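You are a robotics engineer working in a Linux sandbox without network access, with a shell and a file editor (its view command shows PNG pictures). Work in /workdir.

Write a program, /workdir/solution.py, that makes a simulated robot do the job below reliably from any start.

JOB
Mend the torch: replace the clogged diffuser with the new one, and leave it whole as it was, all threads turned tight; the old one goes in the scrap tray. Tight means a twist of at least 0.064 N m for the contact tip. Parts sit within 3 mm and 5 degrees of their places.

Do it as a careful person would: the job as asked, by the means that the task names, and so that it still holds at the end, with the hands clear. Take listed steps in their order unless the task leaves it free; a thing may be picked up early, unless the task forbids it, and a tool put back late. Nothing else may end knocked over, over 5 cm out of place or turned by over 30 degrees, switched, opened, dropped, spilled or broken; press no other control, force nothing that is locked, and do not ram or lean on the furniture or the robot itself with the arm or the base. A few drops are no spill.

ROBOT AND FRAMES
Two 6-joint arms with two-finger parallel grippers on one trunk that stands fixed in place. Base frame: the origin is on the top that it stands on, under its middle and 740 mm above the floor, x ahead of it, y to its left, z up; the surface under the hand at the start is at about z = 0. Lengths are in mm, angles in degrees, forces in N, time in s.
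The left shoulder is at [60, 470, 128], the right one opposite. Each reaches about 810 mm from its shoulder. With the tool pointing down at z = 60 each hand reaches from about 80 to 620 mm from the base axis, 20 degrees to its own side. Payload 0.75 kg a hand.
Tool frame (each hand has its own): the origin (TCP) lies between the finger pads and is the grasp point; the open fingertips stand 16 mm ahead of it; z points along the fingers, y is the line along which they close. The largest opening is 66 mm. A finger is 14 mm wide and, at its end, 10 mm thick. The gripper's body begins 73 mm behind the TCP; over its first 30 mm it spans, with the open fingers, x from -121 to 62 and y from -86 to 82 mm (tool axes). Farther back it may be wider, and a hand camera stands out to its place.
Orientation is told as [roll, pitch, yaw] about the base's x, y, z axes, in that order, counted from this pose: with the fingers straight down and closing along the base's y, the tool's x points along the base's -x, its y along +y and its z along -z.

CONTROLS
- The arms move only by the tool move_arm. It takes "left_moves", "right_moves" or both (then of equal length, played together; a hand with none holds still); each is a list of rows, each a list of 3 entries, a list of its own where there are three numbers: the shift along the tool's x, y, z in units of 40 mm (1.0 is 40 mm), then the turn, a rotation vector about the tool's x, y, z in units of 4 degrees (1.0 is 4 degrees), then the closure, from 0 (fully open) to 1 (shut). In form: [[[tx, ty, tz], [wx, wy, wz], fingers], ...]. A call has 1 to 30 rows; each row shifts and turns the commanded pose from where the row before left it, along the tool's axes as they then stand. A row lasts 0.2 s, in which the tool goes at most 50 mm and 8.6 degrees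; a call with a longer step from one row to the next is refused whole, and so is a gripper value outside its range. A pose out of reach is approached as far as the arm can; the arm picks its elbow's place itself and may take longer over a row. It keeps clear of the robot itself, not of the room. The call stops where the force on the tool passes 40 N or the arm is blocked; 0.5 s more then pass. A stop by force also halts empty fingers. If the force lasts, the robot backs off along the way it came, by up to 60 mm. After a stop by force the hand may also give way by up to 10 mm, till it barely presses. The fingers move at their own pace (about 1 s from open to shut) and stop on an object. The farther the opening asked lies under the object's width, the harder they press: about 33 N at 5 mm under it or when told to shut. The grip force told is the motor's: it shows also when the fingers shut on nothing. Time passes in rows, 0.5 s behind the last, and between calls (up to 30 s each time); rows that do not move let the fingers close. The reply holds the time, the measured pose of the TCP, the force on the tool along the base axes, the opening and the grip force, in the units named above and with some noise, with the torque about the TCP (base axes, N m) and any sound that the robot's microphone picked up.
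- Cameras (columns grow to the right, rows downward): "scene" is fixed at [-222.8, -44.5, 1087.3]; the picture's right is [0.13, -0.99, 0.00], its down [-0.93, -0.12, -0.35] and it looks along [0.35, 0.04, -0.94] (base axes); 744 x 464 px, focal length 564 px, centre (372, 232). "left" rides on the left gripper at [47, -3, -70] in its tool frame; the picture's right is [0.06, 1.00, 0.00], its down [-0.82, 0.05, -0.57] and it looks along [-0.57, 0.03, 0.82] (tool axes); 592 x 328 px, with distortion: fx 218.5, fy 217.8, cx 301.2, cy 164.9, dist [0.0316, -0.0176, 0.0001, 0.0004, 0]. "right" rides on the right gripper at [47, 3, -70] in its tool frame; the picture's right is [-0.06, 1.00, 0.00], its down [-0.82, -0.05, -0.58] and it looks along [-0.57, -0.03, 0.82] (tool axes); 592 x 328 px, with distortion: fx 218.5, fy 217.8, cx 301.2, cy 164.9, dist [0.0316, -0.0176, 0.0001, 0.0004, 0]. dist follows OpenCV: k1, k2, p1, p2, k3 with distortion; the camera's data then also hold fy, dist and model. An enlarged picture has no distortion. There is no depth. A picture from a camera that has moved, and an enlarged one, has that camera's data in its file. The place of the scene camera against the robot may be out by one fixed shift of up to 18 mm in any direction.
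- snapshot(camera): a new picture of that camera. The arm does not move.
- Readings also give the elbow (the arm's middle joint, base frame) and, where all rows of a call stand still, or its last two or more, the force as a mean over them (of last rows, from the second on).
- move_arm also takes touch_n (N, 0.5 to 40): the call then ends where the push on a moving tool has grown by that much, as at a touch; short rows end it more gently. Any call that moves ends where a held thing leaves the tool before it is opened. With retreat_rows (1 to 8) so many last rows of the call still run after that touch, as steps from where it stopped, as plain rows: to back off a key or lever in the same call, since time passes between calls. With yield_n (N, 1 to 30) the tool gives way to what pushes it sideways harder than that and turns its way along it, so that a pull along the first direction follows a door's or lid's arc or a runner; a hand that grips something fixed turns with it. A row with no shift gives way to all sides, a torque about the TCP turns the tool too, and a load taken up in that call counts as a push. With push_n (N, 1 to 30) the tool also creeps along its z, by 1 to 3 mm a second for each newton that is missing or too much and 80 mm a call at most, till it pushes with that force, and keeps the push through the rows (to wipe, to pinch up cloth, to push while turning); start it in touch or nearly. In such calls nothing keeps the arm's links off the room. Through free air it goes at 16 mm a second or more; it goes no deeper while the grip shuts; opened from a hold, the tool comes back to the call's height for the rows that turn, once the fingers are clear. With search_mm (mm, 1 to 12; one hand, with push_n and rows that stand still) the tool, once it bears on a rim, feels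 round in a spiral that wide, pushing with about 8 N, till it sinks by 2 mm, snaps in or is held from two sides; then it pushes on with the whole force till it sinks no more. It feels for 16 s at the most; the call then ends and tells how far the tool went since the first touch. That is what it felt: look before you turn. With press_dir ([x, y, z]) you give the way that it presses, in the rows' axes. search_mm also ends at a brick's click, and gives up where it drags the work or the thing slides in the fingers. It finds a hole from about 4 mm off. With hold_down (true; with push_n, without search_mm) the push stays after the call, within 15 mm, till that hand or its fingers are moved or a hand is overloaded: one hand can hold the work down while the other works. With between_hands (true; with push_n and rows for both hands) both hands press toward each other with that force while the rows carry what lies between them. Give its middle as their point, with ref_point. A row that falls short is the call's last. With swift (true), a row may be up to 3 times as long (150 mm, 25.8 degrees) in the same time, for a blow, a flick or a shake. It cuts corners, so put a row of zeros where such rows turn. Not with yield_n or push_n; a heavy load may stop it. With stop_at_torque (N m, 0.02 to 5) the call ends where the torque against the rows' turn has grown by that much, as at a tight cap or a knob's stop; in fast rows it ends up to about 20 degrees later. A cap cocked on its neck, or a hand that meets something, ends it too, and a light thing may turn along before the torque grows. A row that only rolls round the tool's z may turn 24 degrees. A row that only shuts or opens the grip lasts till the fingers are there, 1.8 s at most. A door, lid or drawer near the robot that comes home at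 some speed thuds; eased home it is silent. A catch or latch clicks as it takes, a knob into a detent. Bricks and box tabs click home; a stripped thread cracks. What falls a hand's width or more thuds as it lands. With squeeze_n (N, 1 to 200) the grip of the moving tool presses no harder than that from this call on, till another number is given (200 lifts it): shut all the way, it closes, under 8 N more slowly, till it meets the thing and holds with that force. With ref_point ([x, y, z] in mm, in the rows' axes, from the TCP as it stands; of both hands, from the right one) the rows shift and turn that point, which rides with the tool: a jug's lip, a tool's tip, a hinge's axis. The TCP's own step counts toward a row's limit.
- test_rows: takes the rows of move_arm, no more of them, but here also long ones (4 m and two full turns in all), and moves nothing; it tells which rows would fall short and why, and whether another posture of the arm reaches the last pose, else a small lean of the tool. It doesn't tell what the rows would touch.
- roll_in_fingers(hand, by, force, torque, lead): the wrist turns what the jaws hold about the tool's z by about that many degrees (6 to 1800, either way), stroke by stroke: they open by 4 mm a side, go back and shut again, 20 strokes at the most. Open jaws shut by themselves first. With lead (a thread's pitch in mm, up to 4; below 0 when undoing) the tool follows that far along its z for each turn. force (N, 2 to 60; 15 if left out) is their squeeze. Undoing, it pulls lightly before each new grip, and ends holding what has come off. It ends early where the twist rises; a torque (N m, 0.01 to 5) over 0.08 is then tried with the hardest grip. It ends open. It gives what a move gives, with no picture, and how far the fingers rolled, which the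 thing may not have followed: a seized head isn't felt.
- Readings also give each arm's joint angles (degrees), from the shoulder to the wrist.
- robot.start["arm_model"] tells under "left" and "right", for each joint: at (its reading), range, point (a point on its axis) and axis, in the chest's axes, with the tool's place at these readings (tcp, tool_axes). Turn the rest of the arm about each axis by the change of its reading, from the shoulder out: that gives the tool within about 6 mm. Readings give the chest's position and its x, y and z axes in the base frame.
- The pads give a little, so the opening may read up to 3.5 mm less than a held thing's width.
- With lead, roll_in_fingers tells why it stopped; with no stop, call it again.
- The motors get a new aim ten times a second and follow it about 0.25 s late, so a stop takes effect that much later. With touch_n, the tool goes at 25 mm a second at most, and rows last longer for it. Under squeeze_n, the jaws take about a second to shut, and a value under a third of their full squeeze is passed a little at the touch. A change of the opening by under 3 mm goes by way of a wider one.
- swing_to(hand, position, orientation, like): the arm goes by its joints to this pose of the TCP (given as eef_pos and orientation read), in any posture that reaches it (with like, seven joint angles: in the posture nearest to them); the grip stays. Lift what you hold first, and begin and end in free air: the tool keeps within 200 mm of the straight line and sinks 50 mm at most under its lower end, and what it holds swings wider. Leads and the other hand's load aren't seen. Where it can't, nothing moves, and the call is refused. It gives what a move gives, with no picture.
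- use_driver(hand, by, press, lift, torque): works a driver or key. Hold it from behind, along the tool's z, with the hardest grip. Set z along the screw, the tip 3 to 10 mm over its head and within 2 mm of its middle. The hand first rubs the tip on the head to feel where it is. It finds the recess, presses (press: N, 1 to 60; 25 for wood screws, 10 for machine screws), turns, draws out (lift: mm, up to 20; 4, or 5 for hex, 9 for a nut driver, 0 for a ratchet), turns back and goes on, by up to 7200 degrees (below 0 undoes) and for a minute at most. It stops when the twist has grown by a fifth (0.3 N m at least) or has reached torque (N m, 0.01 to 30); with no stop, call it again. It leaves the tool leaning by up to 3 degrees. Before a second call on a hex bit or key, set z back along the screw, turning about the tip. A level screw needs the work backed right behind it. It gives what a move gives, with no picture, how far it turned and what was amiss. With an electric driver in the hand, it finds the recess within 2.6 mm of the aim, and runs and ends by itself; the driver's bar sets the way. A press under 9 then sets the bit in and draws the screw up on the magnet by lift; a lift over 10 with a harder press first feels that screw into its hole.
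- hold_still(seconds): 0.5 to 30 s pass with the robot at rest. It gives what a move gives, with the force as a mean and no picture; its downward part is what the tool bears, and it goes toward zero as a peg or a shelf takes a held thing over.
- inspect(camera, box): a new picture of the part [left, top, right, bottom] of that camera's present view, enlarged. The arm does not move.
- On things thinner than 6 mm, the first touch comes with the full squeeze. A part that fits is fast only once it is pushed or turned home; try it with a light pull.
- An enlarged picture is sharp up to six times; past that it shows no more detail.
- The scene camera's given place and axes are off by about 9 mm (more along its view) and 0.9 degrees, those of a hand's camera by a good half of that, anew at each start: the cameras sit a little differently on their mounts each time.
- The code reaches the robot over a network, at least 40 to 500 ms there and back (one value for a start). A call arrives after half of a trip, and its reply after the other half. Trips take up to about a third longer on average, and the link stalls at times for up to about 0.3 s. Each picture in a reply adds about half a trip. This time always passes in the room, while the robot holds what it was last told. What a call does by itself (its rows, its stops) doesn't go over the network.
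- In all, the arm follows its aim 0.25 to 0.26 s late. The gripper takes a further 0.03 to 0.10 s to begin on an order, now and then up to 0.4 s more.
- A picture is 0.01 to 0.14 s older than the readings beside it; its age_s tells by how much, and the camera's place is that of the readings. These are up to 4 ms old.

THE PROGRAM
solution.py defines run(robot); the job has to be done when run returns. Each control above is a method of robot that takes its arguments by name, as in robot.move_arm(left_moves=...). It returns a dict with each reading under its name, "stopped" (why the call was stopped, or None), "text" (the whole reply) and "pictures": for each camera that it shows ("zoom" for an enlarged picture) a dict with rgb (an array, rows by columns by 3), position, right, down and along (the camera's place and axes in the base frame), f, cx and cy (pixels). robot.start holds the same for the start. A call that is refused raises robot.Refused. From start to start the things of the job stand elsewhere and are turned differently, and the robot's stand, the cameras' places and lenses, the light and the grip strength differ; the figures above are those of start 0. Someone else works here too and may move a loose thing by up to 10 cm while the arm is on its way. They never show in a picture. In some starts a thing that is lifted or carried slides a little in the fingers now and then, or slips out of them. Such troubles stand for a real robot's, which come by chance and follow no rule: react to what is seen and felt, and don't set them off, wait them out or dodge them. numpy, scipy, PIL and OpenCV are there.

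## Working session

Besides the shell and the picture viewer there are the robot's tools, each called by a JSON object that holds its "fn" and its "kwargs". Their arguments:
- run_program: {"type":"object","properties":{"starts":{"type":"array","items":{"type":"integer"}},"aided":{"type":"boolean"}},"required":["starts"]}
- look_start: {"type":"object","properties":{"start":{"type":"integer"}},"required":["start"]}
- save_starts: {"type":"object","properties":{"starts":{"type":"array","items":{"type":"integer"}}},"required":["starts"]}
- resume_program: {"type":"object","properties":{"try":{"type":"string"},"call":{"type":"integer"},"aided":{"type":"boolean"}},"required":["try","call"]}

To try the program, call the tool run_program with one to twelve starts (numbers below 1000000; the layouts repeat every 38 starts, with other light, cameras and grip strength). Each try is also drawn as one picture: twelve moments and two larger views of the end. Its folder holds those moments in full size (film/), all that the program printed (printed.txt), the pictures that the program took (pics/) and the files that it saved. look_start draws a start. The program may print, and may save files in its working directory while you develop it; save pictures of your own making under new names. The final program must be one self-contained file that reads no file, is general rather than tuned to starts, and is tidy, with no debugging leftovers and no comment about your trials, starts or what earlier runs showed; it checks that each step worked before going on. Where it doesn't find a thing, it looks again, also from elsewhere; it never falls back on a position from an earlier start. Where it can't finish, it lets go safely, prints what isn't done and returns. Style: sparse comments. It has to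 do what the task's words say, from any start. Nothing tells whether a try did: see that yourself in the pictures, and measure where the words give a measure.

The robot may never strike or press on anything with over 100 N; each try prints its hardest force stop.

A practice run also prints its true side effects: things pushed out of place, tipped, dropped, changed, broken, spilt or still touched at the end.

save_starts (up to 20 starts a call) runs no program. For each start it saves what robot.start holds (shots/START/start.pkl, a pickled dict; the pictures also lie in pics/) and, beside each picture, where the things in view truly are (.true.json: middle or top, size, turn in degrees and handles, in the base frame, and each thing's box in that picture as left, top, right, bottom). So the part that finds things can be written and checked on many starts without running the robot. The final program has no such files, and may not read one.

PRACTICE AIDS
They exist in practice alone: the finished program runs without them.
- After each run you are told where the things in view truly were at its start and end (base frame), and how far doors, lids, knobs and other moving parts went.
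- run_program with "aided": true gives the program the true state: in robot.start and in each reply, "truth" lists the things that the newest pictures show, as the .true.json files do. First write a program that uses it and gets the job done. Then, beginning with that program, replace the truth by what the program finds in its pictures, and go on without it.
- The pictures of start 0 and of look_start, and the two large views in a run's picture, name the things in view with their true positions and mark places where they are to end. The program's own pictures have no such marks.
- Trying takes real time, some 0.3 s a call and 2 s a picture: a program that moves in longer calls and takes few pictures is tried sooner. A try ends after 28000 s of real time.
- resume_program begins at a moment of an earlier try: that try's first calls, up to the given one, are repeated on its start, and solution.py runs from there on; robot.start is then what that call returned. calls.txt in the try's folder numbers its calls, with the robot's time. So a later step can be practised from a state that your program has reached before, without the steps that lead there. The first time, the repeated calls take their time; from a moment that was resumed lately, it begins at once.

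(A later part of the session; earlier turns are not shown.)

```bash
cd /workdir; cat src/d_hand.py src/e_room.py
```

```text
# ---------------------------------------------------------------- a hand

FULL_OPENING = 66.0
# Doubt about the six joints' zeros, and about the torch's place: x, y, z and turn.
FIRST_DOUBT = np.r_[np.array([0.6, 0.6, 0.6, 2.5, 2.5, 2.5]) * DEG, 20, 20, 1, 4 * DEG]


def between_fingers(grip):
    up = unit(grip[:3, 2] * [1, 0, 1])
    return frame(np.column_stack([np.cross(Y, up), Y, up]), grip[:3, 3] * [1, 0, 1])


def looks_like(part, view, T):
    """Whether the colours within a part's outline are its own."""
    mask = np.zeros(view.covered.shape, np.uint8)
    cv2.fillConvexPoly(mask, cv2.convexHull(view.pixels(apply(T, part_shape(part).hull())).astype(np.int32)), 1)
    inside = view.img[(mask > 0) & (view.covered == 0)] + 1
    if len(inside) < 50:
        return False
    light = np.percentile(inside[:, 1:].min(1), 92) / np.median(view.img.max(2))
    r, g, b = np.median(inside[inside.sum(1) >= np.median(inside.sum(1))], 0)
    return {TIP: 1.3 * g < r < 2.6 * g and g > 1.15 * b, OLD: light < 0.6 and r > 1.1 * g,
            NEW: light > 1.0 and r < 1.55 * b, NOZZLE: light > 0.7 and r < 1.45 * b}[part]


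class Hand:
    """One arm. Its poses are true ones, in the frame in which the torch was found."""

    def __init__(self, robot, name):
        self.robot, self.name, self.side = robot, name, SIDES[name]
        self.reply, self.closure = robot.start, 0.0
        self.command = self.reading()
        self.lens = View(robot.start["pictures"][name])
        self.told_mount = inv(self.reading()) @ self.lens.T
        self.mount = self.told_mount
        self.errors, self.doubt, self.last_posture = np.zeros(10), np.diag(FIRST_DOUBT ** 2), None
        self.held, self.grip = None, None

    # readings

    def reading(self):
        R = Rotation.from_euler("xyz", self.reply[self.name + "_orientation"], degrees=True).as_matrix()
        return frame(R @ DOWN, self.reply[self.name + "_eef_pos"])

    def opening(self):
        return self.reply[self.name + "_grip_width"]

    def corrected(self, reading, errors=None):
        e = self.errors if errors is None else errors
        q = inverse(self.side, reading)
        return frame(turn(e[9] * Z), e[6:9]) @ forward(self.side, q + e[:6]) @ inv(forward(self.side, q)) @ reading

    def pose(self):
        return self.corrected(self.reading())

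    def as_read(self, T):
        bare = inv(frame(turn(self.errors[9] * Z), self.errors[6:9])) @ T
        q = inverse(self.side, bare)
        return forward(self.side, q - self.errors[:6]) @ inv(forward(self.side, q)) @ bare

    def posture(self, T):
        back = turn(-self.errors[9] * Z)
        return inverse(self.side, frame(back @ T[:3, :3], back @ (T[:3, 3] - self.errors[6:9]))) - self.errors[:6]

    def bearing(self, p):
        d = np.asarray(p)[:2] - shoulder(self.side)[:2]
        return math.atan2(d[1], d[0])

    def point(self):
        """The point of the tool's frame that is steered: the held part's foot, or else the TCP."""
        return self.grip[:3, 3] if self.held else np.zeros(3)

    def foot(self):
        return (self.pose() @ self.grip)[:3, 3]

    def torque(self):
        return float(np.dot(self.reply[self.name + "_ft_torque"], Z))

    def support(self):
        """Upward force on the tool, taken from the shoulder's torque, which carries the least friction."""
        arm = (self.reading()[:3, 3] - shoulder(self.side)) / 1000
        torque = np.cross(arm, self.reply[self.name + "_contact_force"]) + self.reply[self.name + "_ft_torque"]
        return float(torque @ unit(np.cross(arm, Z))) / math.hypot(arm[0], arm[1])

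    # motion

    def play(self, poses, rest=0, **options):
        """Command the poses row by row; False where the call was stopped or a row was out of reach."""
        poses = poses + [poses[-1] if poses else self.command] * rest
        for i in range(0, len(poses), 30):
            chunk = poses[i:i + 30]
            steps = [np.round(untwist(inv(A) @ B) / spread(40, 4), 5).tolist() for A, B in zip([self.command] + chunk, chunk)]
            self.reply = reply = self.robot.move_arm(**{self.name + "_moves": [[d[:3], d[3:], self.closure] for d in steps]}, **options)
            short = re.search(r"out of reach.*?row (\d+)", reply["text"])
            self.command = chunk[min(int(short[1]), len(chunk)) - 1] if short else chunk[-1]
            if reply["stopped"] or short and angle_between(self.command, self.reading()) > 4 * DEG:
                self.command = self.reading()
            if self.held and (self.opening() < self.held.width / 2 or "left the tool" in (reply["stopped"] or "")):
                part, self.held = self.held, None
                raise Lost(part, self)
            if reply["stopped"] or short:
                return False
        return True

    def nudge(self, shift, swing=np.eye(3), speed=20.0, rest=0, **options):
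        R = swing @ self.command[:3, :3]
        end = frame(R, apply(self.command, self.point()) + shift - R @ self.point())
        n = max(1, math.ceil(max(norm((end - self.command)[:3, 3]) / speed, norm(rotvec(swing)) / (5 * DEG))))
        n = n if n < 3 else math.ceil(1.5 * n)
        eased = [t * t * (3 - 2 * t) for t in np.arange(1, n + 1) / n]
        return self.play([between(self.command, end, t) for t in eased], rest, **options)

    def roll(self, angle, step=20 * DEG, rest=0, **options):
        """Turn anticlockwise, as seen from above, about the held part's axis or else the tool's."""
        axis, step = (self.grip, min(step, 8 * DEG)) if self.held else (frame(DOWN), step)
        n = max(1, math.ceil(abs(angle) / step))
        return self.play([self.command @ axis @ frame(turn(angle * i / n * Z)) @ inv(axis) for i in range(1, n + 1)], rest, **options)

    def miss(self, T):
        goal, now = self.as_read(T), self.reading()
        return apply(goal, self.point()) - apply(now, self.point()), rotvec(goal[:3, :3] @ now[:3, :3].T)

    def move(self, T, speed=30.0):
        shift, swing = self.miss(T)
        if not self.nudge(shift, turn(swing), speed):
            if self.reply["stopped"]:
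                raise Failed(f"the {self.name} arm was stopped")
            if gap(self.as_read(T), self.reading()) > 25:
                raise OutOfReach(f"the {self.name} arm does not reach that far")

    def settle(self, T, level=0.7, height=2.5, tilt=0.8, tries=10):
        """Close in on a pose against the joints' friction."""
        for i in range(tries):
            shift, swing = self.miss(T)
            if norm(shift[:2]) < level and abs(shift[2]) < height and norm(swing) < tilt * DEG:
                return True
            gain = 1.0 if norm(shift) > 10 else 0.7
            self.nudge(gain * shift * [1, 1, 1 if abs(shift[2]) > 5 else 0.5], turn(gain * swing))
        return False

    def lower(self, T, force, beyond=6.0, steer=0.5):
        """Go straight down toward a pose until the hand bears with that force, and ease off; gives how far over it the hand got."""
        def step(down):
            shift, swing = self.miss(T)
            self.nudge(steer * shift * [1, 1, 0] - down * Z, turn(0.6 * swing), rest=1)
            return -self.miss(T)[0][2]

        radius, height = norm((T[:3, 3] - shoulder(self.side))[:2]), -self.miss(T)[0][2]
        drag, least = max(self.support(), 1500 / radius), radius / 160
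        for _ in range(70):
            height = step(np.clip(height / 4, least, 6))
            if self.support() > drag + force or height < -beyond:
                break
        for _ in range(8):
            if self.support() < drag + 2:
                break
            step(-least * max(1, (self.support() - drag) / 8))
        return height

    def open_to(self, width):
        self.held, self.closure = None, float(np.clip(1 - width / FULL_OPENING, 0, 1))
        self.play([], 1)

    def shut(self, newtons=200):
        self.closure = 1.0
        self.play([], 2, squeeze_n=newtons)
        return self.opening()

    # sight

    def picture(self, points=None, margin=12):
        """A picture, enlarged round the given points of the tool's frame."""
        if points is None:
            view = View(self.robot.snapshot(camera=self.name)["pictures"][self.name])
        else:
            uv = self.lens.pixels(apply(inv(self.mount), points))
            low, high = np.maximum(uv.min(0) - margin, 0), np.minimum(uv.max(0) + margin, self.lens.size)
            half = np.clip((high - low) / 2, self.lens.size / 10, self.lens.size / 2)
            centre = np.clip((low + high) / 2, half, self.lens.size - half)
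            box = [int(v) for v in np.r_[centre - half, centre + half]]
            view = View(self.robot.inspect(camera=self.name, box=box)["pictures"]["zoom"])
        view.reading = self.reading()
        self.locate_camera(view)
        return view

    def locate_camera(self, view):
        view.T = self.corrected(view.reading) @ self.mount

    def look(self, points=None, margin=12, cover_held=True):
        """A picture with the fingers and what they hold masked out."""
        view = self.picture(points, margin)
        for sign in (1, -1):
            a, b, _, d, e = finger_lines(self.opening(), sign)
            view.cover(apply(inv(self.mount), [b, d, b + 2 * (a - b), d + 1.8 * (e - d), a + [0, sign * 40, -25]]))
        if self.held and cover_held:
            view.cover(apply(inv(self.mount) @ self.grip, part_shape(self.held).hull()), 6)
        return view

    def calibrate(self):
        """Find where the camera truly sits, from the outline of the fingers."""
        view = self.picture()
        shape, guess = fingers_shape(self.opening()), inv(self.told_mount)
        depths = [frame(p=dz * Z) @ guess @ frame(p=dx * X) for dz in range(-15, 16, 3) for dx in (-8, 0, 8)]
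        fits = [Fit(view, shape, guess @ frame(p=T[:3, 3] @ guess[:3, :3] - guess[:3, 3] @ guess[:3, :3]), spread(6, 0.3), guess=guess)
                for _, T in slide(view, shape, depths, 45, 2, 4)]
        best = max(fits, key=lambda fit: fit.match)
        if best.match > 0.88:
            self.mount = inv(best.T)
        return best.match > 0.88

    def sight(self, shape, place, search=False):
        """Look at a fixed thing of known place, and learn from it where the hand truly is."""
        corners = apply(inv(self.pose()) @ place, shape.outline(apply(inv(place) @ self.pose(), self.mount[:3, 3]))[0])
        return self.learn(self.look(corners, 45 if search else 12), shape, place, search)

    def learn(self, view, shape, place, search):
        reading = view.reading

        def seen(errors):
            return inv(self.corrected(reading, errors) @ self.mount) @ place

        q = inverse(self.side, reading)
        moved = 0 if self.last_posture is None else norm((q - self.last_posture)[:5]) / DEG
        doubt = self.doubt + np.diag((FIRST_DOUBT * min(0.02 + 0.004 * moved, 0.3)) ** 2)
        guess = seen(self.errors)
        H = np.column_stack([untwist(inv(guess) @ seen(self.errors + d)) * 1e3 for d in np.diag(FIRST_DOUBT) / 1e3]) / FIRST_DOUBT
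        expected = H @ doubt @ H.T + np.diag(spread(0.3, 0.1) ** 2)
        zoom = view.f / self.lens.f
        starts = [guess]
        if search:
            poses = [guess @ frame(turn(a * DEG * Z), dz * Z) for a in (-4, 0, 4) for dz in (-10, 0, 10)]
            starts = [T for _, T in slide(view, shape, poses, 50 * zoom, max(1, round(zoom)), 3)]
        fits = [Fit(view, shape, T, 4 * expected, (4 * zoom, 3 * zoom, 2 * zoom, 3, 2, 1.4, 1), guess) for T in starts]
        fit = max(fits, key=lambda f: f.match, default=None)
        if fit is None or fit.match < 0.7:
            return False
        noise = 2 * inv(fit.information + inv(100 * expected)) + np.diag(spread(0.15, 0.05) ** 2)
        gain = doubt @ H.T @ inv(H @ doubt @ H.T + noise)
        self.errors = self.errors + gain @ untwist(inv(guess) @ fit.T)
        self.doubt, self.last_posture = doubt - gain @ H @ doubt, q
        return True

    def spot(self, part, places, slack):
        """Where a loose part truly rests, sought close round its supposed places; None if it is not there."""
        shape = loose_shape(part)
        corners = np.vstack([apply(place, shape.hull()) + slack * d for place in places for d in (X, -X, Y, -Y)])
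        view = self.look(apply(inv(self.pose()), corners))
        scale = view.f / max(apply(inv(view.T), middle(part, places[0]))[2], 50)
        tries = [(score, T, place) for place in places
                 for score, T in slide(view, shape, [inv(view.T) @ place], slack * scale + 8, max(1, round(scale / 1.5)))]
        best, found = 0.58 if len(places) == 1 else 0.68, None
        for _, T, place in sorted(tries, key=lambda e: -e[0])[:4]:
            was = middle(part, place)
            place = shifted(place, view.point_at(view.pixels(middle(part, T)), was[2]) - was)
            doubt = spread([5, 5, 2], [0.5, 0.5, 20]) if upright(place) else spread([5, 2, 5], [1, 8, 0.5])
            fit = Fit(view, shape, inv(view.T) @ place, doubt, (2 * scale, scale, 3, 2, 1.4, 1))
            sure = len(places) == 1 and fit.match > 0.72
            if fit.match > best and fit.count > 40 and (sure or looks_like(part, view, fit.T)):
                seen = view.T @ fit.T
                ground = was[2] - (part.length if upright(place) else part.width) / 2
                best, found = fit.match, resting(part, np.r_[middle(part, seen)[:2], ground], foot_bearing(seen))
        return found

    def take(self, part, place):
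        self.held = part
        self.grip = self.first_grip = between_fingers(inv(self.pose()) @ place)

    def check_grip(self):
        """See how the held part lies in the fingers, slid or swung; gives how far it has moved there."""
        if self.held is OLD:  # too dark to be seen well, and needs no exact place
            return 0.0
        shape, eye = loose_shape(self.held), inv(self.mount)
        slid = [self.first_grip @ frame(p=-d * Z) for d in np.arange(-4, self.held.length - self.held.grip + 12, 2.0)]
        view = self.look(np.vstack([apply(T, shape.hull()) for T in (slid[0], slid[-1], self.grip)]), 12, False)
        zoom = view.f / self.lens.f

        def best_of(grips, doubt):
            fits = [Fit(view, shape, eye @ T, doubt, (2 * zoom, zoom, 3, 2, 1.4)) for T in grips]
            return max(((f.match - 0.012 * gap(self.mount @ f.T, self.grip) ** 0.6, self.mount @ f.T) for f in fits), key=lambda e: e[0])

        merit, grip = best_of(slid, spread([0.7, 0.5, 1.2], [0.7, 1.2, 1]))
        if merit < 0.72:
            swung = [eye @ frame(turn(a * DEG * Y), 8 * Z) @ frame(p=(dz - 8) * Z) @ self.grip for a in range(-45, 46, 5) for dz in (0, 12)]
            starts = [between_fingers(self.mount @ T) for _, T in slide(view, shape, swung, 30 * zoom, max(1, round(zoom / 1.5)), 8)]
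            other_merit, other_grip = best_of(starts + [self.grip], spread([3, 0.5, 3], [0.7, 3, 1]))
            if other_merit > max(merit + 0.08, 0.6):
                merit, grip, self.first_grip = other_merit, other_grip, between_fingers(other_grip)
        before, self.grip = self.grip, grip if merit > 0.5 else self.grip
        return gap(before, self.grip)

    def holds_crosswise(self):
        return abs(self.grip[2, 2]) < 0.4

    def holding_at(self, p, yaw):
        """The pose in which the held part rests on p: standing, or lying if it is held crosswise."""
        if self.holds_crosswise():
            T = pointing_down(p, yaw, -math.atan(self.grip[2, 2] / self.grip[0, 2]))
            return shifted(T, p + self.held.width / 2 * Z - middle(self.held, T @ self.grip))
        return frame(turn((yaw - heading(inv(self.grip))) * Z), p) @ inv(self.grip)


# ---------------------------------------------------------------- keeping clear

def grid(xs, ys, zs, r):
    return [(x, y, z, r) for x in xs for y in ys for z in zs]


# Spheres (x, y, z, r) that fill the gripper's rails, motor, camera and wrist.
GRIPPER = np.array(grid((-20, 20), range(-76, 77, 19), (-83, -93), 10) + grid(range(-111, -30, 20), (-18, 18), (-83, -104, -125), 10)
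                   + grid((35, 52), (-14, 14), (-75, -85), 10) + grid([0], [0], (-130, -165, -200), 42), float)
FINGER = np.array([(2, 5, 9, 7), (0, 8, -8, 11), (-3, 12, -28, 17), (-5, 16, -50, 24)], float)
ELBOW_OUT, ROOMY = 512.0, 30.0


Solid = namedtuple("Solid", "distance corners")


def capsule(a, b, r):
    a, d = np.array(a, float), np.subtract(b, a)
    corners = [ring(end, unit(d), r, 10)[0] for end in (a - 0.6 * r * unit(d), b + 0.6 * r * unit(d))]
    return Solid(lambda P: norm(P - a - np.clip((P - a) @ d / (d @ d), 0, 1)[..., None] * d, axis=-1) - r, np.vstack(corners))


def slab(T, low, high):
    back = inv(T)

    def distance(P):
        P = apply(back, P)
        d = np.maximum(low - P, P - high)
        return norm(np.maximum(d, 0), axis=-1) + np.minimum(d.max(-1), 0)
    return Solid(distance, apply(T, list(product(*zip(low, high)))))


def box_solids(place, size):
    x, y, z = size
    return [slab(place, (-x / 2, -y / 2, 0), (x / 2, y / 2, z))]


def tray_solids(place):
    x, y, z = TRAY * [0.5, 0.5, 1]
    return [slab(place, (a, -y, 0), (a + 5, y, z)) for a in (-x, x - 5)] + [slab(place, (-x, a, 0), (x, a + 5, z)) for a in (-y, y - 5)]


def leaflet_solids(place):
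    x, y, z = LEAFLET * [0.5, 0.5, 1]
    return [slab(place @ frame(turn(sign * math.atan2(y, z) * X), sign * y * Y), (-x - 5, -4, 0), (x + 5, 4, math.hypot(y, z) + 3))
            for sign in (1, -1)]


def torch_solids(place):
    knee, axis = apply(place, KNEE), place[:3, :3] @ HANDLE
    return [slab(place, (-29, -44, 0), (149, 44, 8)), slab(place, (-21, -38, 0), (141, 38, 14)),
            capsule(knee, knee + 50 * axis, 12), capsule(knee + 62 * axis, knee + 150 * axis, 19),
            capsule(knee + 90 * axis, knee + 106 * axis, 26), capsule(*apply(place, [(90, 0, 0), (90, 0, 50)]), 28)]


def part_solids(part, place):
    r = part.width / 2
    return [capsule(*apply(place, [r / 2 * Z, (part.length - r / 2) * Z]), r)]


def arm_solids(hand):
    T = hand.pose()
    joint, wrist = elbow(hand.side, hand.posture(T)), apply(T, -WRIST * Z)
    bars = [((0, 0, -WRIST), (0, 0, -90), 45), ((0, -62, -88), (0, 62, -88), 36), ((-95, 0, -102), (35, 0, -88), 42), ((0, 0, -60), (0, 0, 0), 50)]
    return [capsule(shoulder(hand.side), joint, 40), capsule(joint, wrist, 35)] + [capsule(*apply(T, [a, b]), r) for a, b, r in bars]


class Room:
    """The obstacles by name, and ways between them."""

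    def __init__(self, hands):
        self.hands, self.random = hands, np.random.default_rng(1)
        self.solids = {"mast": [capsule((0, 0, 0), (0, 0, 50), 52), capsule((0, 0, 60), (-10, 0, 110), 36), capsule((0, 0, 90), (-169, 0, 577), 22)],
                       "bases": [capsule(shoulder(side) * [1, 1, 0], shoulder(side), 100) for side in (1, -1)]}

    def obstacles(self, hand, without=()):
        solids = [solid for key, group in self.solids.items() if key not in without for solid in group]
        if hand and "other arm" not in without:
            solids += [solid for other in self.hands if other is not hand for solid in arm_solids(other)]
        return solids

    def gap_at(self, P, without=()):
        return np.min([solid.distance(P) for solid in self.obstacles(None, without)], 0)

    def clearances(self, hand, poses, without=(), opening=None):
        """For each pose, the least gap in mm to the room, the table and the arm's own limits."""
        ends = FINGER + [0, (hand.opening() if opening is None else opening) / 2, 0, 0]
        ends = np.vstack([ends, ends * [1, -1, 1, 1]])
        if hand.held and hand.held not in without:
            r = hand.held.width / 2
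            ends = np.vstack([ends, np.c_[apply(hand.grip, np.linspace(r / 2 * Z, (hand.held.length - r / 2) * Z, 5)), np.full(5, r)]])
        spheres = np.vstack([GRIPPER, ends])
        radii, P, limits = np.r_[np.full(8, 30.0), spheres[:, 3]], [], []
        for T in poses:
            q = hand.posture(T)
            joint, wrist = elbow(hand.side, q), apply(T, -WRIST * Z)
            P.append(np.vstack([np.linspace(joint, wrist, 8), apply(T, spheres[:, :3])]))
            spare = min((q - LOWEST).min(), (HIGHEST - q).min()) / DEG
            slack = UPPER_ARM + FOREARM - math.dist(wrist, shoulder(hand.side))
            limits.append(min(20 + 2 * spare if spare > 0 else 10 * spare, 22 + slack, 2 * (ELBOW_OUT - abs(joint[1]))))
        P = np.array(P)
        gaps = P[..., 2].copy()
        gaps[:, -len(ends):] += 25
        for solid in self.obstacles(hand, without):
            gaps = np.minimum(gaps, solid.distance(P))
        return np.minimum((gaps - radii).min(1), limits)

    def route(self, hand, goal, without=()):
        """Poses that lead to the goal by straight moves, or None."""
        start = hand.pose()
        own = self.clearances(hand, [start, goal], without)

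        def passable(A, B, margin):
            n = math.ceil(gap(A, B) / 12) + 1
            poses = [between(A, B, t) for t in np.linspace(0, 1, n)]
            P = np.array([T[:3, 3] for T in poses])
            near = [c - 2 + 0.2 * norm(P - T[:3, 3], axis=1) for c, T in zip(own, (start, goal))]
            return (self.clearances(hand, poses, without) >= np.minimum(np.minimum(*near), margin)).all()

        for margin, count in ((ROOMY, 0), (ROOMY, 40), (ROOMY, 90), (20, 70), (12, 100)):
            vias = self.vias(hand, start, goal, count)
            nodes = [start, goal] + [T for T, c in zip(vias, self.clearances(hand, vias, without)) if c > min(margin, own.min() - 2)]
            cost, known = np.array([[gap(A, B) + 40 for B in nodes] for A in nodes]), set()
            rolls = np.array([hand.posture(T)[5] for T in nodes])
            cost[np.abs(rolls[:, None] - rolls) > 165 * DEG] = 0
            for _ in range(120):
                lengths, before = dijkstra(cost, indices=0, return_predecessors=True)
                if not np.isfinite(lengths[1]):
                    break
                path = [1]
                while path[0]:
                    path.insert(0, before[path[0]])
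                for a, b in zip(path, path[1:]):
                    if (a, b) not in known and not passable(nodes[a], nodes[b], margin):
                        cost[a, b] = cost[b, a] = 0
                        break
                    known.add((a, b))
                else:
                    return [nodes[i] for i in path[1:]]
        return None

    def vias(self, hand, start, goal, count):
        poses = [shifted(T, up * Z) for T in (start, goal) for up in (40, 90, 150, 210, 260)]
        if count:
            poses += [pointing_down(np.r_[T[:2, 3], z], hand.bearing(T[:3, 3]) + a * DEG, 10 * DEG) for T in (start, goal) for z in (160, 290) for a in (-80, 0, 80)]
        for _ in range(count):
            T = between(start, goal, self.random.choice([0, 1, self.random.random()]))
            p = T[:3, 3] + self.random.normal(0, 60, 3)
            p[2] = self.random.uniform(max(p[2], 80), max(p[2], 330))
            yaw = self.random.choice([heading(T), hand.bearing(p)]) + self.random.normal(0, 20 * DEG)
            poses.append(frame(T[:3, :3], p) if self.random.random() < 0.5 else pointing_down(p, yaw, self.random.uniform(0, 25) * DEG))
        return poses

    def go(self, hand, goal, without=()):
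        for _ in range(3):
            path = self.route(hand, goal, without)
            if path is not None:
                try:
                    for T in path:
                        hand.move(T)
                    return
                except OutOfReach:
                    hand.nudge(25 * unit(shoulder(hand.side) - hand.pose()[:3, 3]) * [1, 1, 0])
        raise Failed(f"the {hand.name} arm finds no clear way")
```

```bash
cd /workdir; cat src/f_search.py src/g_bench.py src/h_plan.py
```

```text
# ---------------------------------------------------------------- finding things

def blobs(mask, least=6):
    """The patches of a mask, largest first, as (centre, mask)."""
    count, labels, stats, centres = cv2.connectedComponentsWithStats(mask.astype(np.uint8))
    return [(centres[i], labels == i) for i in sorted(range(1, count), key=lambda i: -stats[i, 4])[:60] if stats[i, 4] >= least]


def standing(p, yaw=0.0):
    return frame(turn(yaw * Z), (p[0], p[1], 0))


def find_torch(view):
    """The whole torch's place in one picture, and how well it matches."""
    shape, tries = torch_shape({NOZZLE: 0}), []
    for centre, _ in blobs(view.colour("blue"), 25)[:6]:
        grip = view.point_at(centre, 62)
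        poses = [inv(view.T) @ standing(grip, a * DEG) @ frame(p=-92 * X) for a in range(0, 360, 6)]
        tries += slide(view, shape, poses, 26, 2, 3)
    best, place = 0.0, None
    for _, T in sorted(tries, key=lambda e: -e[0])[:6]:
        fit = Fit(view, shape, T, spread(20, 5))
        if fit.count > 120 and fit.match > best:
            seen = view.T @ fit.T
            best, place = fit.match, standing(seen[:3, 3], math.atan2(seen[1, 0], seen[0, 0]))
    return best, place


def box_faces(size):
    x, y, z = np.diag(size)
    corner = -(x + y) / 2
    return [(corner + z, x, y), (corner, x, z), (corner + y, z, x), (corner, z, y), (corner + x, y, z)]


def leaflet_faces():
    x, y, z = np.diag(LEAFLET)
    return [(-(x + y) / 2, x, y / 2 + z), ((x + y) / 2, -x, z - y / 2)]


def find_body(views, colour, faces, near=None, reach=150):
    """The place on the table at which a convex body's outline holds most of its colour, or None."""
    random = np.random.default_rng(2)
    P, N = [], []
    total = sum(norm(np.cross(u, v)) for _, u, v in faces)
    for corner, u, v in faces:
        i = np.arange(round(360 * norm(np.cross(u, v)) / total))[:, None] + 0.5
        P.append(corner + i / len(i) * u + (i * 0.618034 % 1) * v)
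        N.append(np.tile(np.cross(u, v) / len(i), (len(i), 1)))
    P, N = np.vstack(P), np.vstack(N)
    seeds, weights = [], []
    for view in views:
        own = view.colour(colour)
        weights.append(np.select([own, view.colour("green"), view.colour("black") | (view.covered > 0)], [1, -1, 0], -0.3))
        pixels = np.argwhere(own)[:, ::-1]
        for uv in pixels[random.integers(len(pixels), size=1500 // len(views))] if len(pixels) else []:
            p, yaw = P[random.integers(len(P))], random.uniform(0, math.pi)
            seeds.append(np.r_[(view.point_at(uv, p[2]) - turn(yaw * Z) @ p)[:2], yaw])

    def evidence(tries):
        """For each try, the solid angle over all pictures that speaks for it, and the one that was seen at all."""
        c, s, zero = np.cos(tries[:, 2:]), np.sin(tries[:, 2:]), np.zeros((len(tries), 1))
        points, normals = (np.stack([c * A[:, 0] - s * A[:, 1], s * A[:, 0] + c * A[:, 1], zero + A[:, 2]], -1) for A in (P, N))
        points[..., :2] += tries[:, None, :2]
        speaks, seen = 0, 0
        for view, weight in zip(views, weights):
            back = view.T[:3, 3] - points
            uv = view.project(points)
            angle = np.maximum((normals * back).sum(-1), 0) / norm(back, axis=-1) ** 3 * ((uv > 0) & (uv < view.size - 1)).all(-1)
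            i = np.clip(np.rint(uv), 0, view.size - 1).astype(int)
            w = weight[i[..., 1], i[..., 0]]
            speaks, seen = speaks + (angle * w).sum(1), seen + (angle * (w != 0)).sum(1)
        return speaks, seen

    centre, reach = (np.array([100.0, 0]), 560) if near is None else (near[:2], reach)
    tries = np.array([seed for seed in seeds if norm(seed[:2] - centre) < reach])
    if len(tries) == 0:
        return None
    for scale in np.geomspace(1, 0.05, 10):
        best = tries[np.argsort(-evidence(tries)[0])[:12]]
        tries = np.vstack([best, np.repeat(best, 16, 0) + random.normal(0, scale, (16 * len(best), 3)) * [norm(P, axis=1).mean() / 4, norm(P, axis=1).mean() / 4, 0.25]])
    speaks, seen = evidence(best[:1])
    enough = seen[0] > 0.2 * total / min(norm(view.T[:3, 3] - np.r_[best[0, :2], 0]) for view in views) ** 2 / 2
    return standing(best[0], best[0, 2]) if enough and speaks[0] > 0.3 * seen[0] else None


def white_specks(view):
    """Where small white things stand alone on the table."""
    found, green = [], view.colour("green")
    for centre, mask in blobs(cv2.morphologyEx(view.colour("white").astype(np.uint8), cv2.MORPH_CLOSE, np.ones((3, 3))), 4):
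        p = view.point_at(centre, 18)
        scale = view.f / apply(inv(view.T), p)[2]
        disc = cv2.dilate(mask.astype(np.uint8), np.ones((2 * int(12 * scale) + 3,) * 2)) > 0
        if 50 < mask.sum() / scale ** 2 < 700 and green[disc & ~mask].mean() > 0.45:
            found.append(p * [1, 1, 0])
    return found


# ---------------------------------------------------------------- what is on the bench

BODIES = {"tray": ("red", box_faces(TRAY), tray_solids), "block": ("wood", box_faces(BLOCK), lambda place: box_solids(place, BLOCK)),
          "leaflet": ("white", leaflet_faces(), leaflet_solids)}


class Bench:
    """Finds the things, and keeps the room's obstacles in step with them."""

    def __init__(self, hands, room):
        self.hands, self.room = hands, room
        self.torch, self.fitted, self.places, self.views = None, {OLD: 0, TIP: 0}, {}, []

    def axis(self, height):
        return apply(self.torch, height * Z)

    def note_fitted(self, part, height):
        """Note how far over its seat a part stands on the torch; None when it is off it."""
        self.fitted = {p: h for p, h in {**self.fitted, part: height}.items() if h is not None}
        top = max([POST_TOP] + [p.seat + h + p.length for p, h in self.fitted.items()])
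        self.room.solids["post"] = [capsule(self.axis(95), self.axis(top - 8), 13)]

    def note(self, thing, place):
        self.places[thing] = place
        if place is None:
            self.room.solids.pop(thing, None)
        else:
            self.room.solids[thing] = BODIES[thing][2](place) if thing in BODIES else part_solids(thing, place)

    def outlooks(self, hand, x=120.0):
        """Take the hand to places high over its half of the bench, one after the other."""
        for y, yaw, lean in ((225, 80, -12), (120, 85, 0), (140, 45, 0), (140, 125, 0)):
            pose = pointing_down((x, -y * hand.side, 312), yaw * hand.side * DEG, lean * DEG)
            if self.room.clearances(hand, [pose])[0] > 10:
                self.room.go(hand, pose)
                hand.play([], 2)
                yield

    def outlooks_at(self, hand, p, height):
        """Take the hand to two places from which it sees round the point p."""
        poses = [pointing_down(np.r_[p[:2], height + up] - 0.3 * (height + up) * turn(yaw * Z) @ X, yaw)
                 for up in (0, 50, 100) for yaw in hand.bearing(p) + np.array([0, 45, -45, 90, -90, 135, -135]) * DEG]
        poses = [T for T, room in zip(poses, self.room.clearances(hand, poses)) if room > 15 and gap(T, hand.pose()) > 40]
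        for pose in poses[:2]:
            self.room.go(hand, pose)
            hand.play([], 2)
            yield

    def tour(self, hand, x):
        views = []
        for _ in self.outlooks(hand, x):
            if hand.mount is hand.told_mount:
                hand.calibrate()
            views.append(hand.look())
        self.stand_by(hand)
        return views

    def stand_by(self, hand):
        self.room.go(hand, pointing_down((250, -290 * hand.side, 325), 45 * hand.side * DEG))

    def survey(self):
        self.room.solids["unseen"] = [slab(frame(), (-400, -340, 0), (600, 340, 262))]
        seen, best = {hand: [] for hand in self.hands}, (0, None)
        for hand in self.hands:
            if abs(hand.pose()[1, 3]) < 280:
                self.stand_by(hand)
        for x in (120.0, 200.0, 70.0):
            for hand in self.hands:
                views = self.tour(hand, x)
                seen[hand] += views
                if best[0] < 0.85:
                    best = max([best] + [find_torch(view) for view in views[:2]], key=lambda found: found[0])
            if best[0] > 0.72 and all(hand.mount is not hand.told_mount for hand in self.hands) and self.register(seen, best[1]):
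                self.views = [view for views in seen.values() for view in views]
                for name, (colour, faces, _) in BODIES.items():
                    self.note(name, find_body(self.views, colour, faces))
                self.note(NEW, self.new_diffuser_in(self.views))
                if self.places["tray"] is not None and self.places[NEW] is not None:
                    break
        if self.places.get("tray") is None:
            raise Failed("the torch or the scrap tray was not found")
        del self.room.solids["unseen"]

    def register(self, seen, torch):
        """Tie both arms to the torch, and put the torch where they agree that it is."""
        for hand, views in seen.items():
            hand.errors, hand.doubt = np.zeros(10), np.diag(FIRST_DOUBT ** 2)
            if not any([hand.learn(view, torch_shape({NOZZLE: 0}), torch, True) for view in views]):
                return False
        mean = np.mean([hand.errors for hand in self.hands], 0)
        back = inv(standing(mean[6:8], mean[9]))
        for hand, views in seen.items():
            hand.errors[6:] = np.r_[apply(back, hand.errors[6:9]), hand.errors[9] - mean[9]]
            for view in views:
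                hand.locate_camera(view)
        self.torch = back @ torch
        self.room.solids["torch"] = torch_solids(self.torch)
        self.note_fitted(NOZZLE, 0)
        return True

    def new_diffuser_in(self, views):
        """The white speck on which most pictures agree."""
        specks = np.array([p for view in views for p in white_specks(view) if self.room.gap_at(p + 8 * Z, (NEW, "unseen")) > 6]).reshape(-1, 3)
        agree = norm(specks[:, None] - specks, axis=2) < 10
        if len(specks) == 0 or agree.sum(1).max() < 2:
            return None
        return standing(specks[agree[agree.sum(1).argmax()]].mean(0))

    def bare_table(self, points):
        """How far round each point the table was seen bare."""
        cells = np.stack(np.meshgrid(np.arange(-400, 600, 5.0), np.arange(-500, 500, 5.0), [0.0], indexing="ij"), -1)[:, :, 0]
        bare = np.zeros(cells.shape[:2], bool)
        for view in self.views:
            uv = view.project(cells)
            i = np.clip(np.rint(uv), 0, view.size - 1).astype(int)
            bare |= view.shows(uv) & view.colour("green")[i[..., 1], i[..., 0]]
        room = 5 * cv2.distanceTransform(cv2.medianBlur(np.pad(bare.astype(np.uint8), 1), 3), cv2.DIST_L2, 5)
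        i = np.clip(np.rint((np.array(points)[:, :2] - cells[0, 0, :2]) / 5).astype(int) + 1, 0, len(room) - 1)
        return room[i[:, 0], i[:, 1]]

    def ground(self, p):
        """The point of the table, or of the tray's floor or the torch's plate, under p."""
        for place, low, high, height in ((self.places["tray"], -TRAY / 2, TRAY / 2, 4), (self.torch, (-29, -44), (149, 44), 8)):
            local = apply(inv(place), p)[:2]
            if (local > low[:2]).all() and (local < high[:2]).all():
                return np.r_[p[:2], height]
        return np.r_[p[:2], 0]

    def in_tray(self, p):
        return self.ground(p)[2] == 4

    def tray_is_at(self, hand, p):
        view = hand.look()
        uv = view.project(ring(p, Z, 36, 48)[0])
        i = np.rint(uv[view.shows(uv)]).astype(int)
        return len(i) > 10 and view.colour("green")[i[:, 1], i[:, 0]].mean() < 0.05 and view.colour("red")[i[:, 1], i[:, 0]].mean() > 0.5

    def find_again(self, hand, name):
        views = [hand.look() for _ in self.outlooks(hand)]
        place = find_body(views, *BODIES[name][:2], self.places[name][:3, 3])
        if place is None:
            raise Failed(f"the {name} is not seen")
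        self.note(name, place)

    def strays(self, hand, part):
        """Points at which the hand sees something on the table that is not accounted for."""
        view = hand.look()
        marked = {NEW: "white", TIP: "copper", NOZZLE: "white", OLD: "brown"}[part]
        own, green, plain = view.colour(marked), view.colour("green"), view.colour("green") | view.colour("red")
        table = np.zeros_like(view.covered)
        if green.any():
            cv2.fillConvexPoly(table, cv2.convexHull(cv2.findNonZero(cv2.erode(green.astype(np.uint8), np.ones((2, 2))))), 1)
        for solid in self.room.obstacles(hand, (part, "torch", "unseen")):
            view.cover(apply(inv(view.T), solid.corners), 1)
        free = (table > 0) & (view.covered == 0)
        for solid in self.room.solids["torch"]:
            view.cover(apply(inv(view.T), solid.corners), 1)
        odd = cv2.morphologyEx(((table > 0) & (view.covered == 0) & ~plain).astype(np.uint8), cv2.MORPH_CLOSE, np.ones((3, 3)))
        points = []
        for mask in (odd, own & free):
            for centre, patch in blobs(mask, 5):
                p = view.point_at(centre, part.length / 2 if part is NOZZLE else 10)
                area = patch.sum() * (apply(inv(view.T), p)[2] / view.f) ** 2
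                if 30 < area < 3 * part.length * part.width and all(norm(p - other) > 15 for other in points):
                    points.append(p)
        return points

    def identify(self, hand, part, p):
        """The place of a part that stands or lies close to the point p, or None."""
        bearings = [None] + list(np.arange(0, 360 if part in (TIP, NOZZLE) else 180, 12) * DEG)
        place = hand.spot(part, [resting(part, self.ground(p), a) for a in bearings], 8 + part.length / 3)
        return None if place is None else resting(part, self.ground(middle(part, place)), foot_bearing(place))

    def find(self, hand, part, near):
        """Whether the hand sees a loose part from where it is, and again from a second place."""
        points = sorted(self.strays(hand, part), key=lambda p: norm(p - near) + 300 * (self.ground(p)[2] > 4))
        for first in [place for p in points[:6] if (place := self.identify(hand, part, p)) is not None]:
            for _ in self.outlooks_at(hand, middle(part, first), 170):
                second = self.identify(hand, part, middle(part, first))
                if second is not None and norm(middle(part, second) - middle(part, first)) < 15:
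                    self.note(part, second)
                    return True
        return False

    def sight(self, hand):
        tries = ((self.fitted, False), (None, False), (self.fitted, True), (None, True))
        if not any(hand.sight(torch_shape(fitted), self.torch, search) for fitted, search in tries):
            raise Failed(f"the {hand.name} hand lost sight of the torch")

    def height_over_seat(self, hand, part):
        """How far a part on the torch stands over its seat, as seen; None if it is not seen there."""
        self.sight(hand)
        shape, place = part_shape(part), shifted(self.torch, part.seat * Z)
        view = hand.look(apply(inv(hand.pose()) @ place, shape.hull()), 20)
        zoom = view.f / hand.lens.f
        fits = [Fit(view, shape, inv(view.T) @ shifted(place, up * Z), spread([0.2, 0.2, 4], 0.3), (2 * zoom, zoom, 3, 2, 1.4, 1))
                for up in range(0, 22, 3)]
        fit = max(fits, key=lambda f: f.match)
        return (view.T @ fit.T)[2, 3] - place[2, 3] if fit.match > 0.55 else None


# ---------------------------------------------------------------- choosing poses

def grasps(hand, part, place, to_fit):
    """Ways to take a loose part, as (penalty, the part's place, pose); to_fit asks for a hold in which it can be stood up."""
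    if upright(place):
        foot = place[:3, 3]
        return [(abs(a) / 16 + abs(lean) / 3 + up, place, pointing_down(foot + (part.grip + up) * Z, hand.bearing(foot) + a * DEG, lean * DEG))
                for lean in (0, 12, 24, 36, -12) for a in range(-150, 151, 10) for up in (0, 6)]
    centre, ways = middle(part, place), []
    ground = centre - part.width / 2 * Z
    for toward in foot_bearing(place) + np.array([0, math.pi] if part in (OLD, NEW) else [0]):
        place = resting(part, ground, toward)
        point = apply(place, part.slant_grip * Z) if to_fit else centre
        for a, lean, penalty in ((0, 45, 0), (0, 38, 3)) if to_fit else ((0, 0, 0), (180, 0, 0), (0, 15, 5), (180, 15, 5)):
            pose = pointing_down(point, toward + a * DEG, lean * DEG)
            ways.append((penalty, place, backed(pose, (17 - part.width / 2) / math.cos(lean * DEG))))
    return ways


class Planner:
    def __init__(self, room, bench):
        self.room, self.bench = room, bench

    def roomiest(self, hand, options, without, opening):
        """Of options (penalty, result, poses), the result whose poses have most room for least penalty, and that room."""
        best = (-np.inf, None, -np.inf)
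        for penalty, result, poses in sorted(options, key=lambda option: option[0]):
            if ROOMY - penalty <= best[0]:
                break
            room = self.room.clearances(hand, poses, without + ("other arm",), opening).min()
            if min(room, ROOMY) - penalty > best[0]:
                best = (min(room, ROOMY) - penalty, result, room)
        return best[1:]

    def heading_at_torch(self, hand, pose_at, rise, opening, sweep=0.0):
        """The heading from which the hand can rise, and turn anticlockwise by sweep, most freely; and its room."""
        natural, turns = hand.bearing(self.bench.axis(0)), np.linspace(-sweep / 2, sweep / 2, 9 if sweep else 1)
        options = [(5 * abs(a), natural + a - sweep / 2, [shifted(pose_at(natural + a + t), up * Z) for t in turns for up in (0, rise / 2, rise)])
                   for a in np.arange(-170, 171, 10) * DEG]
        return self.roomiest(hand, options, ("post",), opening)

    def strokes(self, hand, pose_at):
        """The heading at the strokes' clockwise end, and their sweep: two flats of the hexagon, or one where room is short."""
        for sweep in (120 * DEG, 60 * DEG):
            yaw, room = self.heading_at_torch(hand, pose_at, 36, TIP.opening, sweep)
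            if room > 18:
                break
        return yaw, sweep

    def grasp(self, hand, part, place, to_fit=True):
        """The best way to take a loose part, as (its place, pose, opening), and its room."""
        options = [(penalty, (place, pose), [backed(pose, back) for back in (0, 30, 65)]) for penalty, place, pose in grasps(hand, part, place, to_fit)]
        for opening in (part.opening, part.width + 8):
            way, room = self.roomiest(hand, options, (part,), opening)
            if room > 6:
                break
        return (*way, opening), room

    def put_down(self, hand, p, widest=165, wanted=lambda yaw: 0.0):
        natural = hand.bearing(p)
        options = [(abs(a) * 4 + wanted(natural + a), natural + a, [hand.holding_at(p + up * Z, natural + a) for up in (0, 30, 60)])
                   for a in np.arange(-widest, widest + 1, 15) * DEG]
        return self.roomiest(hand, options, (), hand.held.opening)

    def free_spot(self, hand, taker):
        """A point of the table and a heading at which to put the held part so that taker can pick it up well."""
        part, bench = hand.held, self.bench
        spots = np.array([(x, y, 0.0) for x in range(-140, 361, 20) for y in range(-300, 301, 20)])
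        others = [place[:3, 3] for thing, place in bench.places.items() if place is not None and thing not in BODIES] + [bench.axis(0)]
        apart = np.min([norm(spots - p, axis=1) for p in others], 0)
        handy = 460 if hand.holds_crosswise() else 380
        awkward = sum(np.maximum(np.abs(norm((spots - shoulder(h.side))[:, :2], axis=1) - handy) - 70, 0) for h in {hand, taker})
        bare = np.minimum(bench.bare_table(spots), self.room.gap_at(spots + 10 * Z))
        merit = np.minimum(bare, 90) + 0.3 * np.minimum(apart, 200) - 0.4 * awkward - 0.04 * norm(spots - bench.axis(0), axis=1) - 999 * (bare < 30)
        best = (2, None)
        for p in spots[np.argsort(-merit)[:min(80, (merit > -500).sum())]]:
            def toward(yaw):
                return foot_bearing(hand.holding_at(p, yaw) @ hand.grip)

            if toward(0) is None:
                yaw, room = self.put_down(hand, p, 60)
            else:
                yaw, room = self.put_down(hand, p, 135, lambda yaw: 20 * abs(wrap(toward(yaw) - taker.bearing(p))))
            if room > best[0] and (taker is not hand or toward(yaw) is not None):
                room = min(room, self.grasp(taker, part, resting(part, p, toward(yaw)))[1])
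            best = max(best, (room, (p, yaw)), key=lambda e: e[0])
            if best[0] > 22:
                break
        if best[1] is None:
            raise Failed(f"there is no free place for the {part.name}")
        return best[1]

    def waiting_pose(self, hand, work):
        """A pose that leaves the other hand room at the given points."""
        spots = [shoulder(hand.side) * [1, 1, 0] + 290 * turn(a * hand.side * DEG * Z) @ X + z * Z for a in range(15, 146, 10) for z in (140, 220, 315)]
        poses = [pointing_down(p, hand.bearing(p)) for p in spots]
        apart = np.array([min(norm((p - w)[:2]) for w in work) for p in spots])
        score = 2 * np.minimum(self.room.clearances(hand, poses), 35) + np.minimum(apart, 285) - 0.1 * norm(spots - hand.pose()[:3, 3], axis=1)
        if hand.held:
            score += 0.7 * np.minimum(self.bench.bare_table(spots), 80) - 0.15 * np.array(spots)[:, 2]
        return poses[np.argmax(score)]
```

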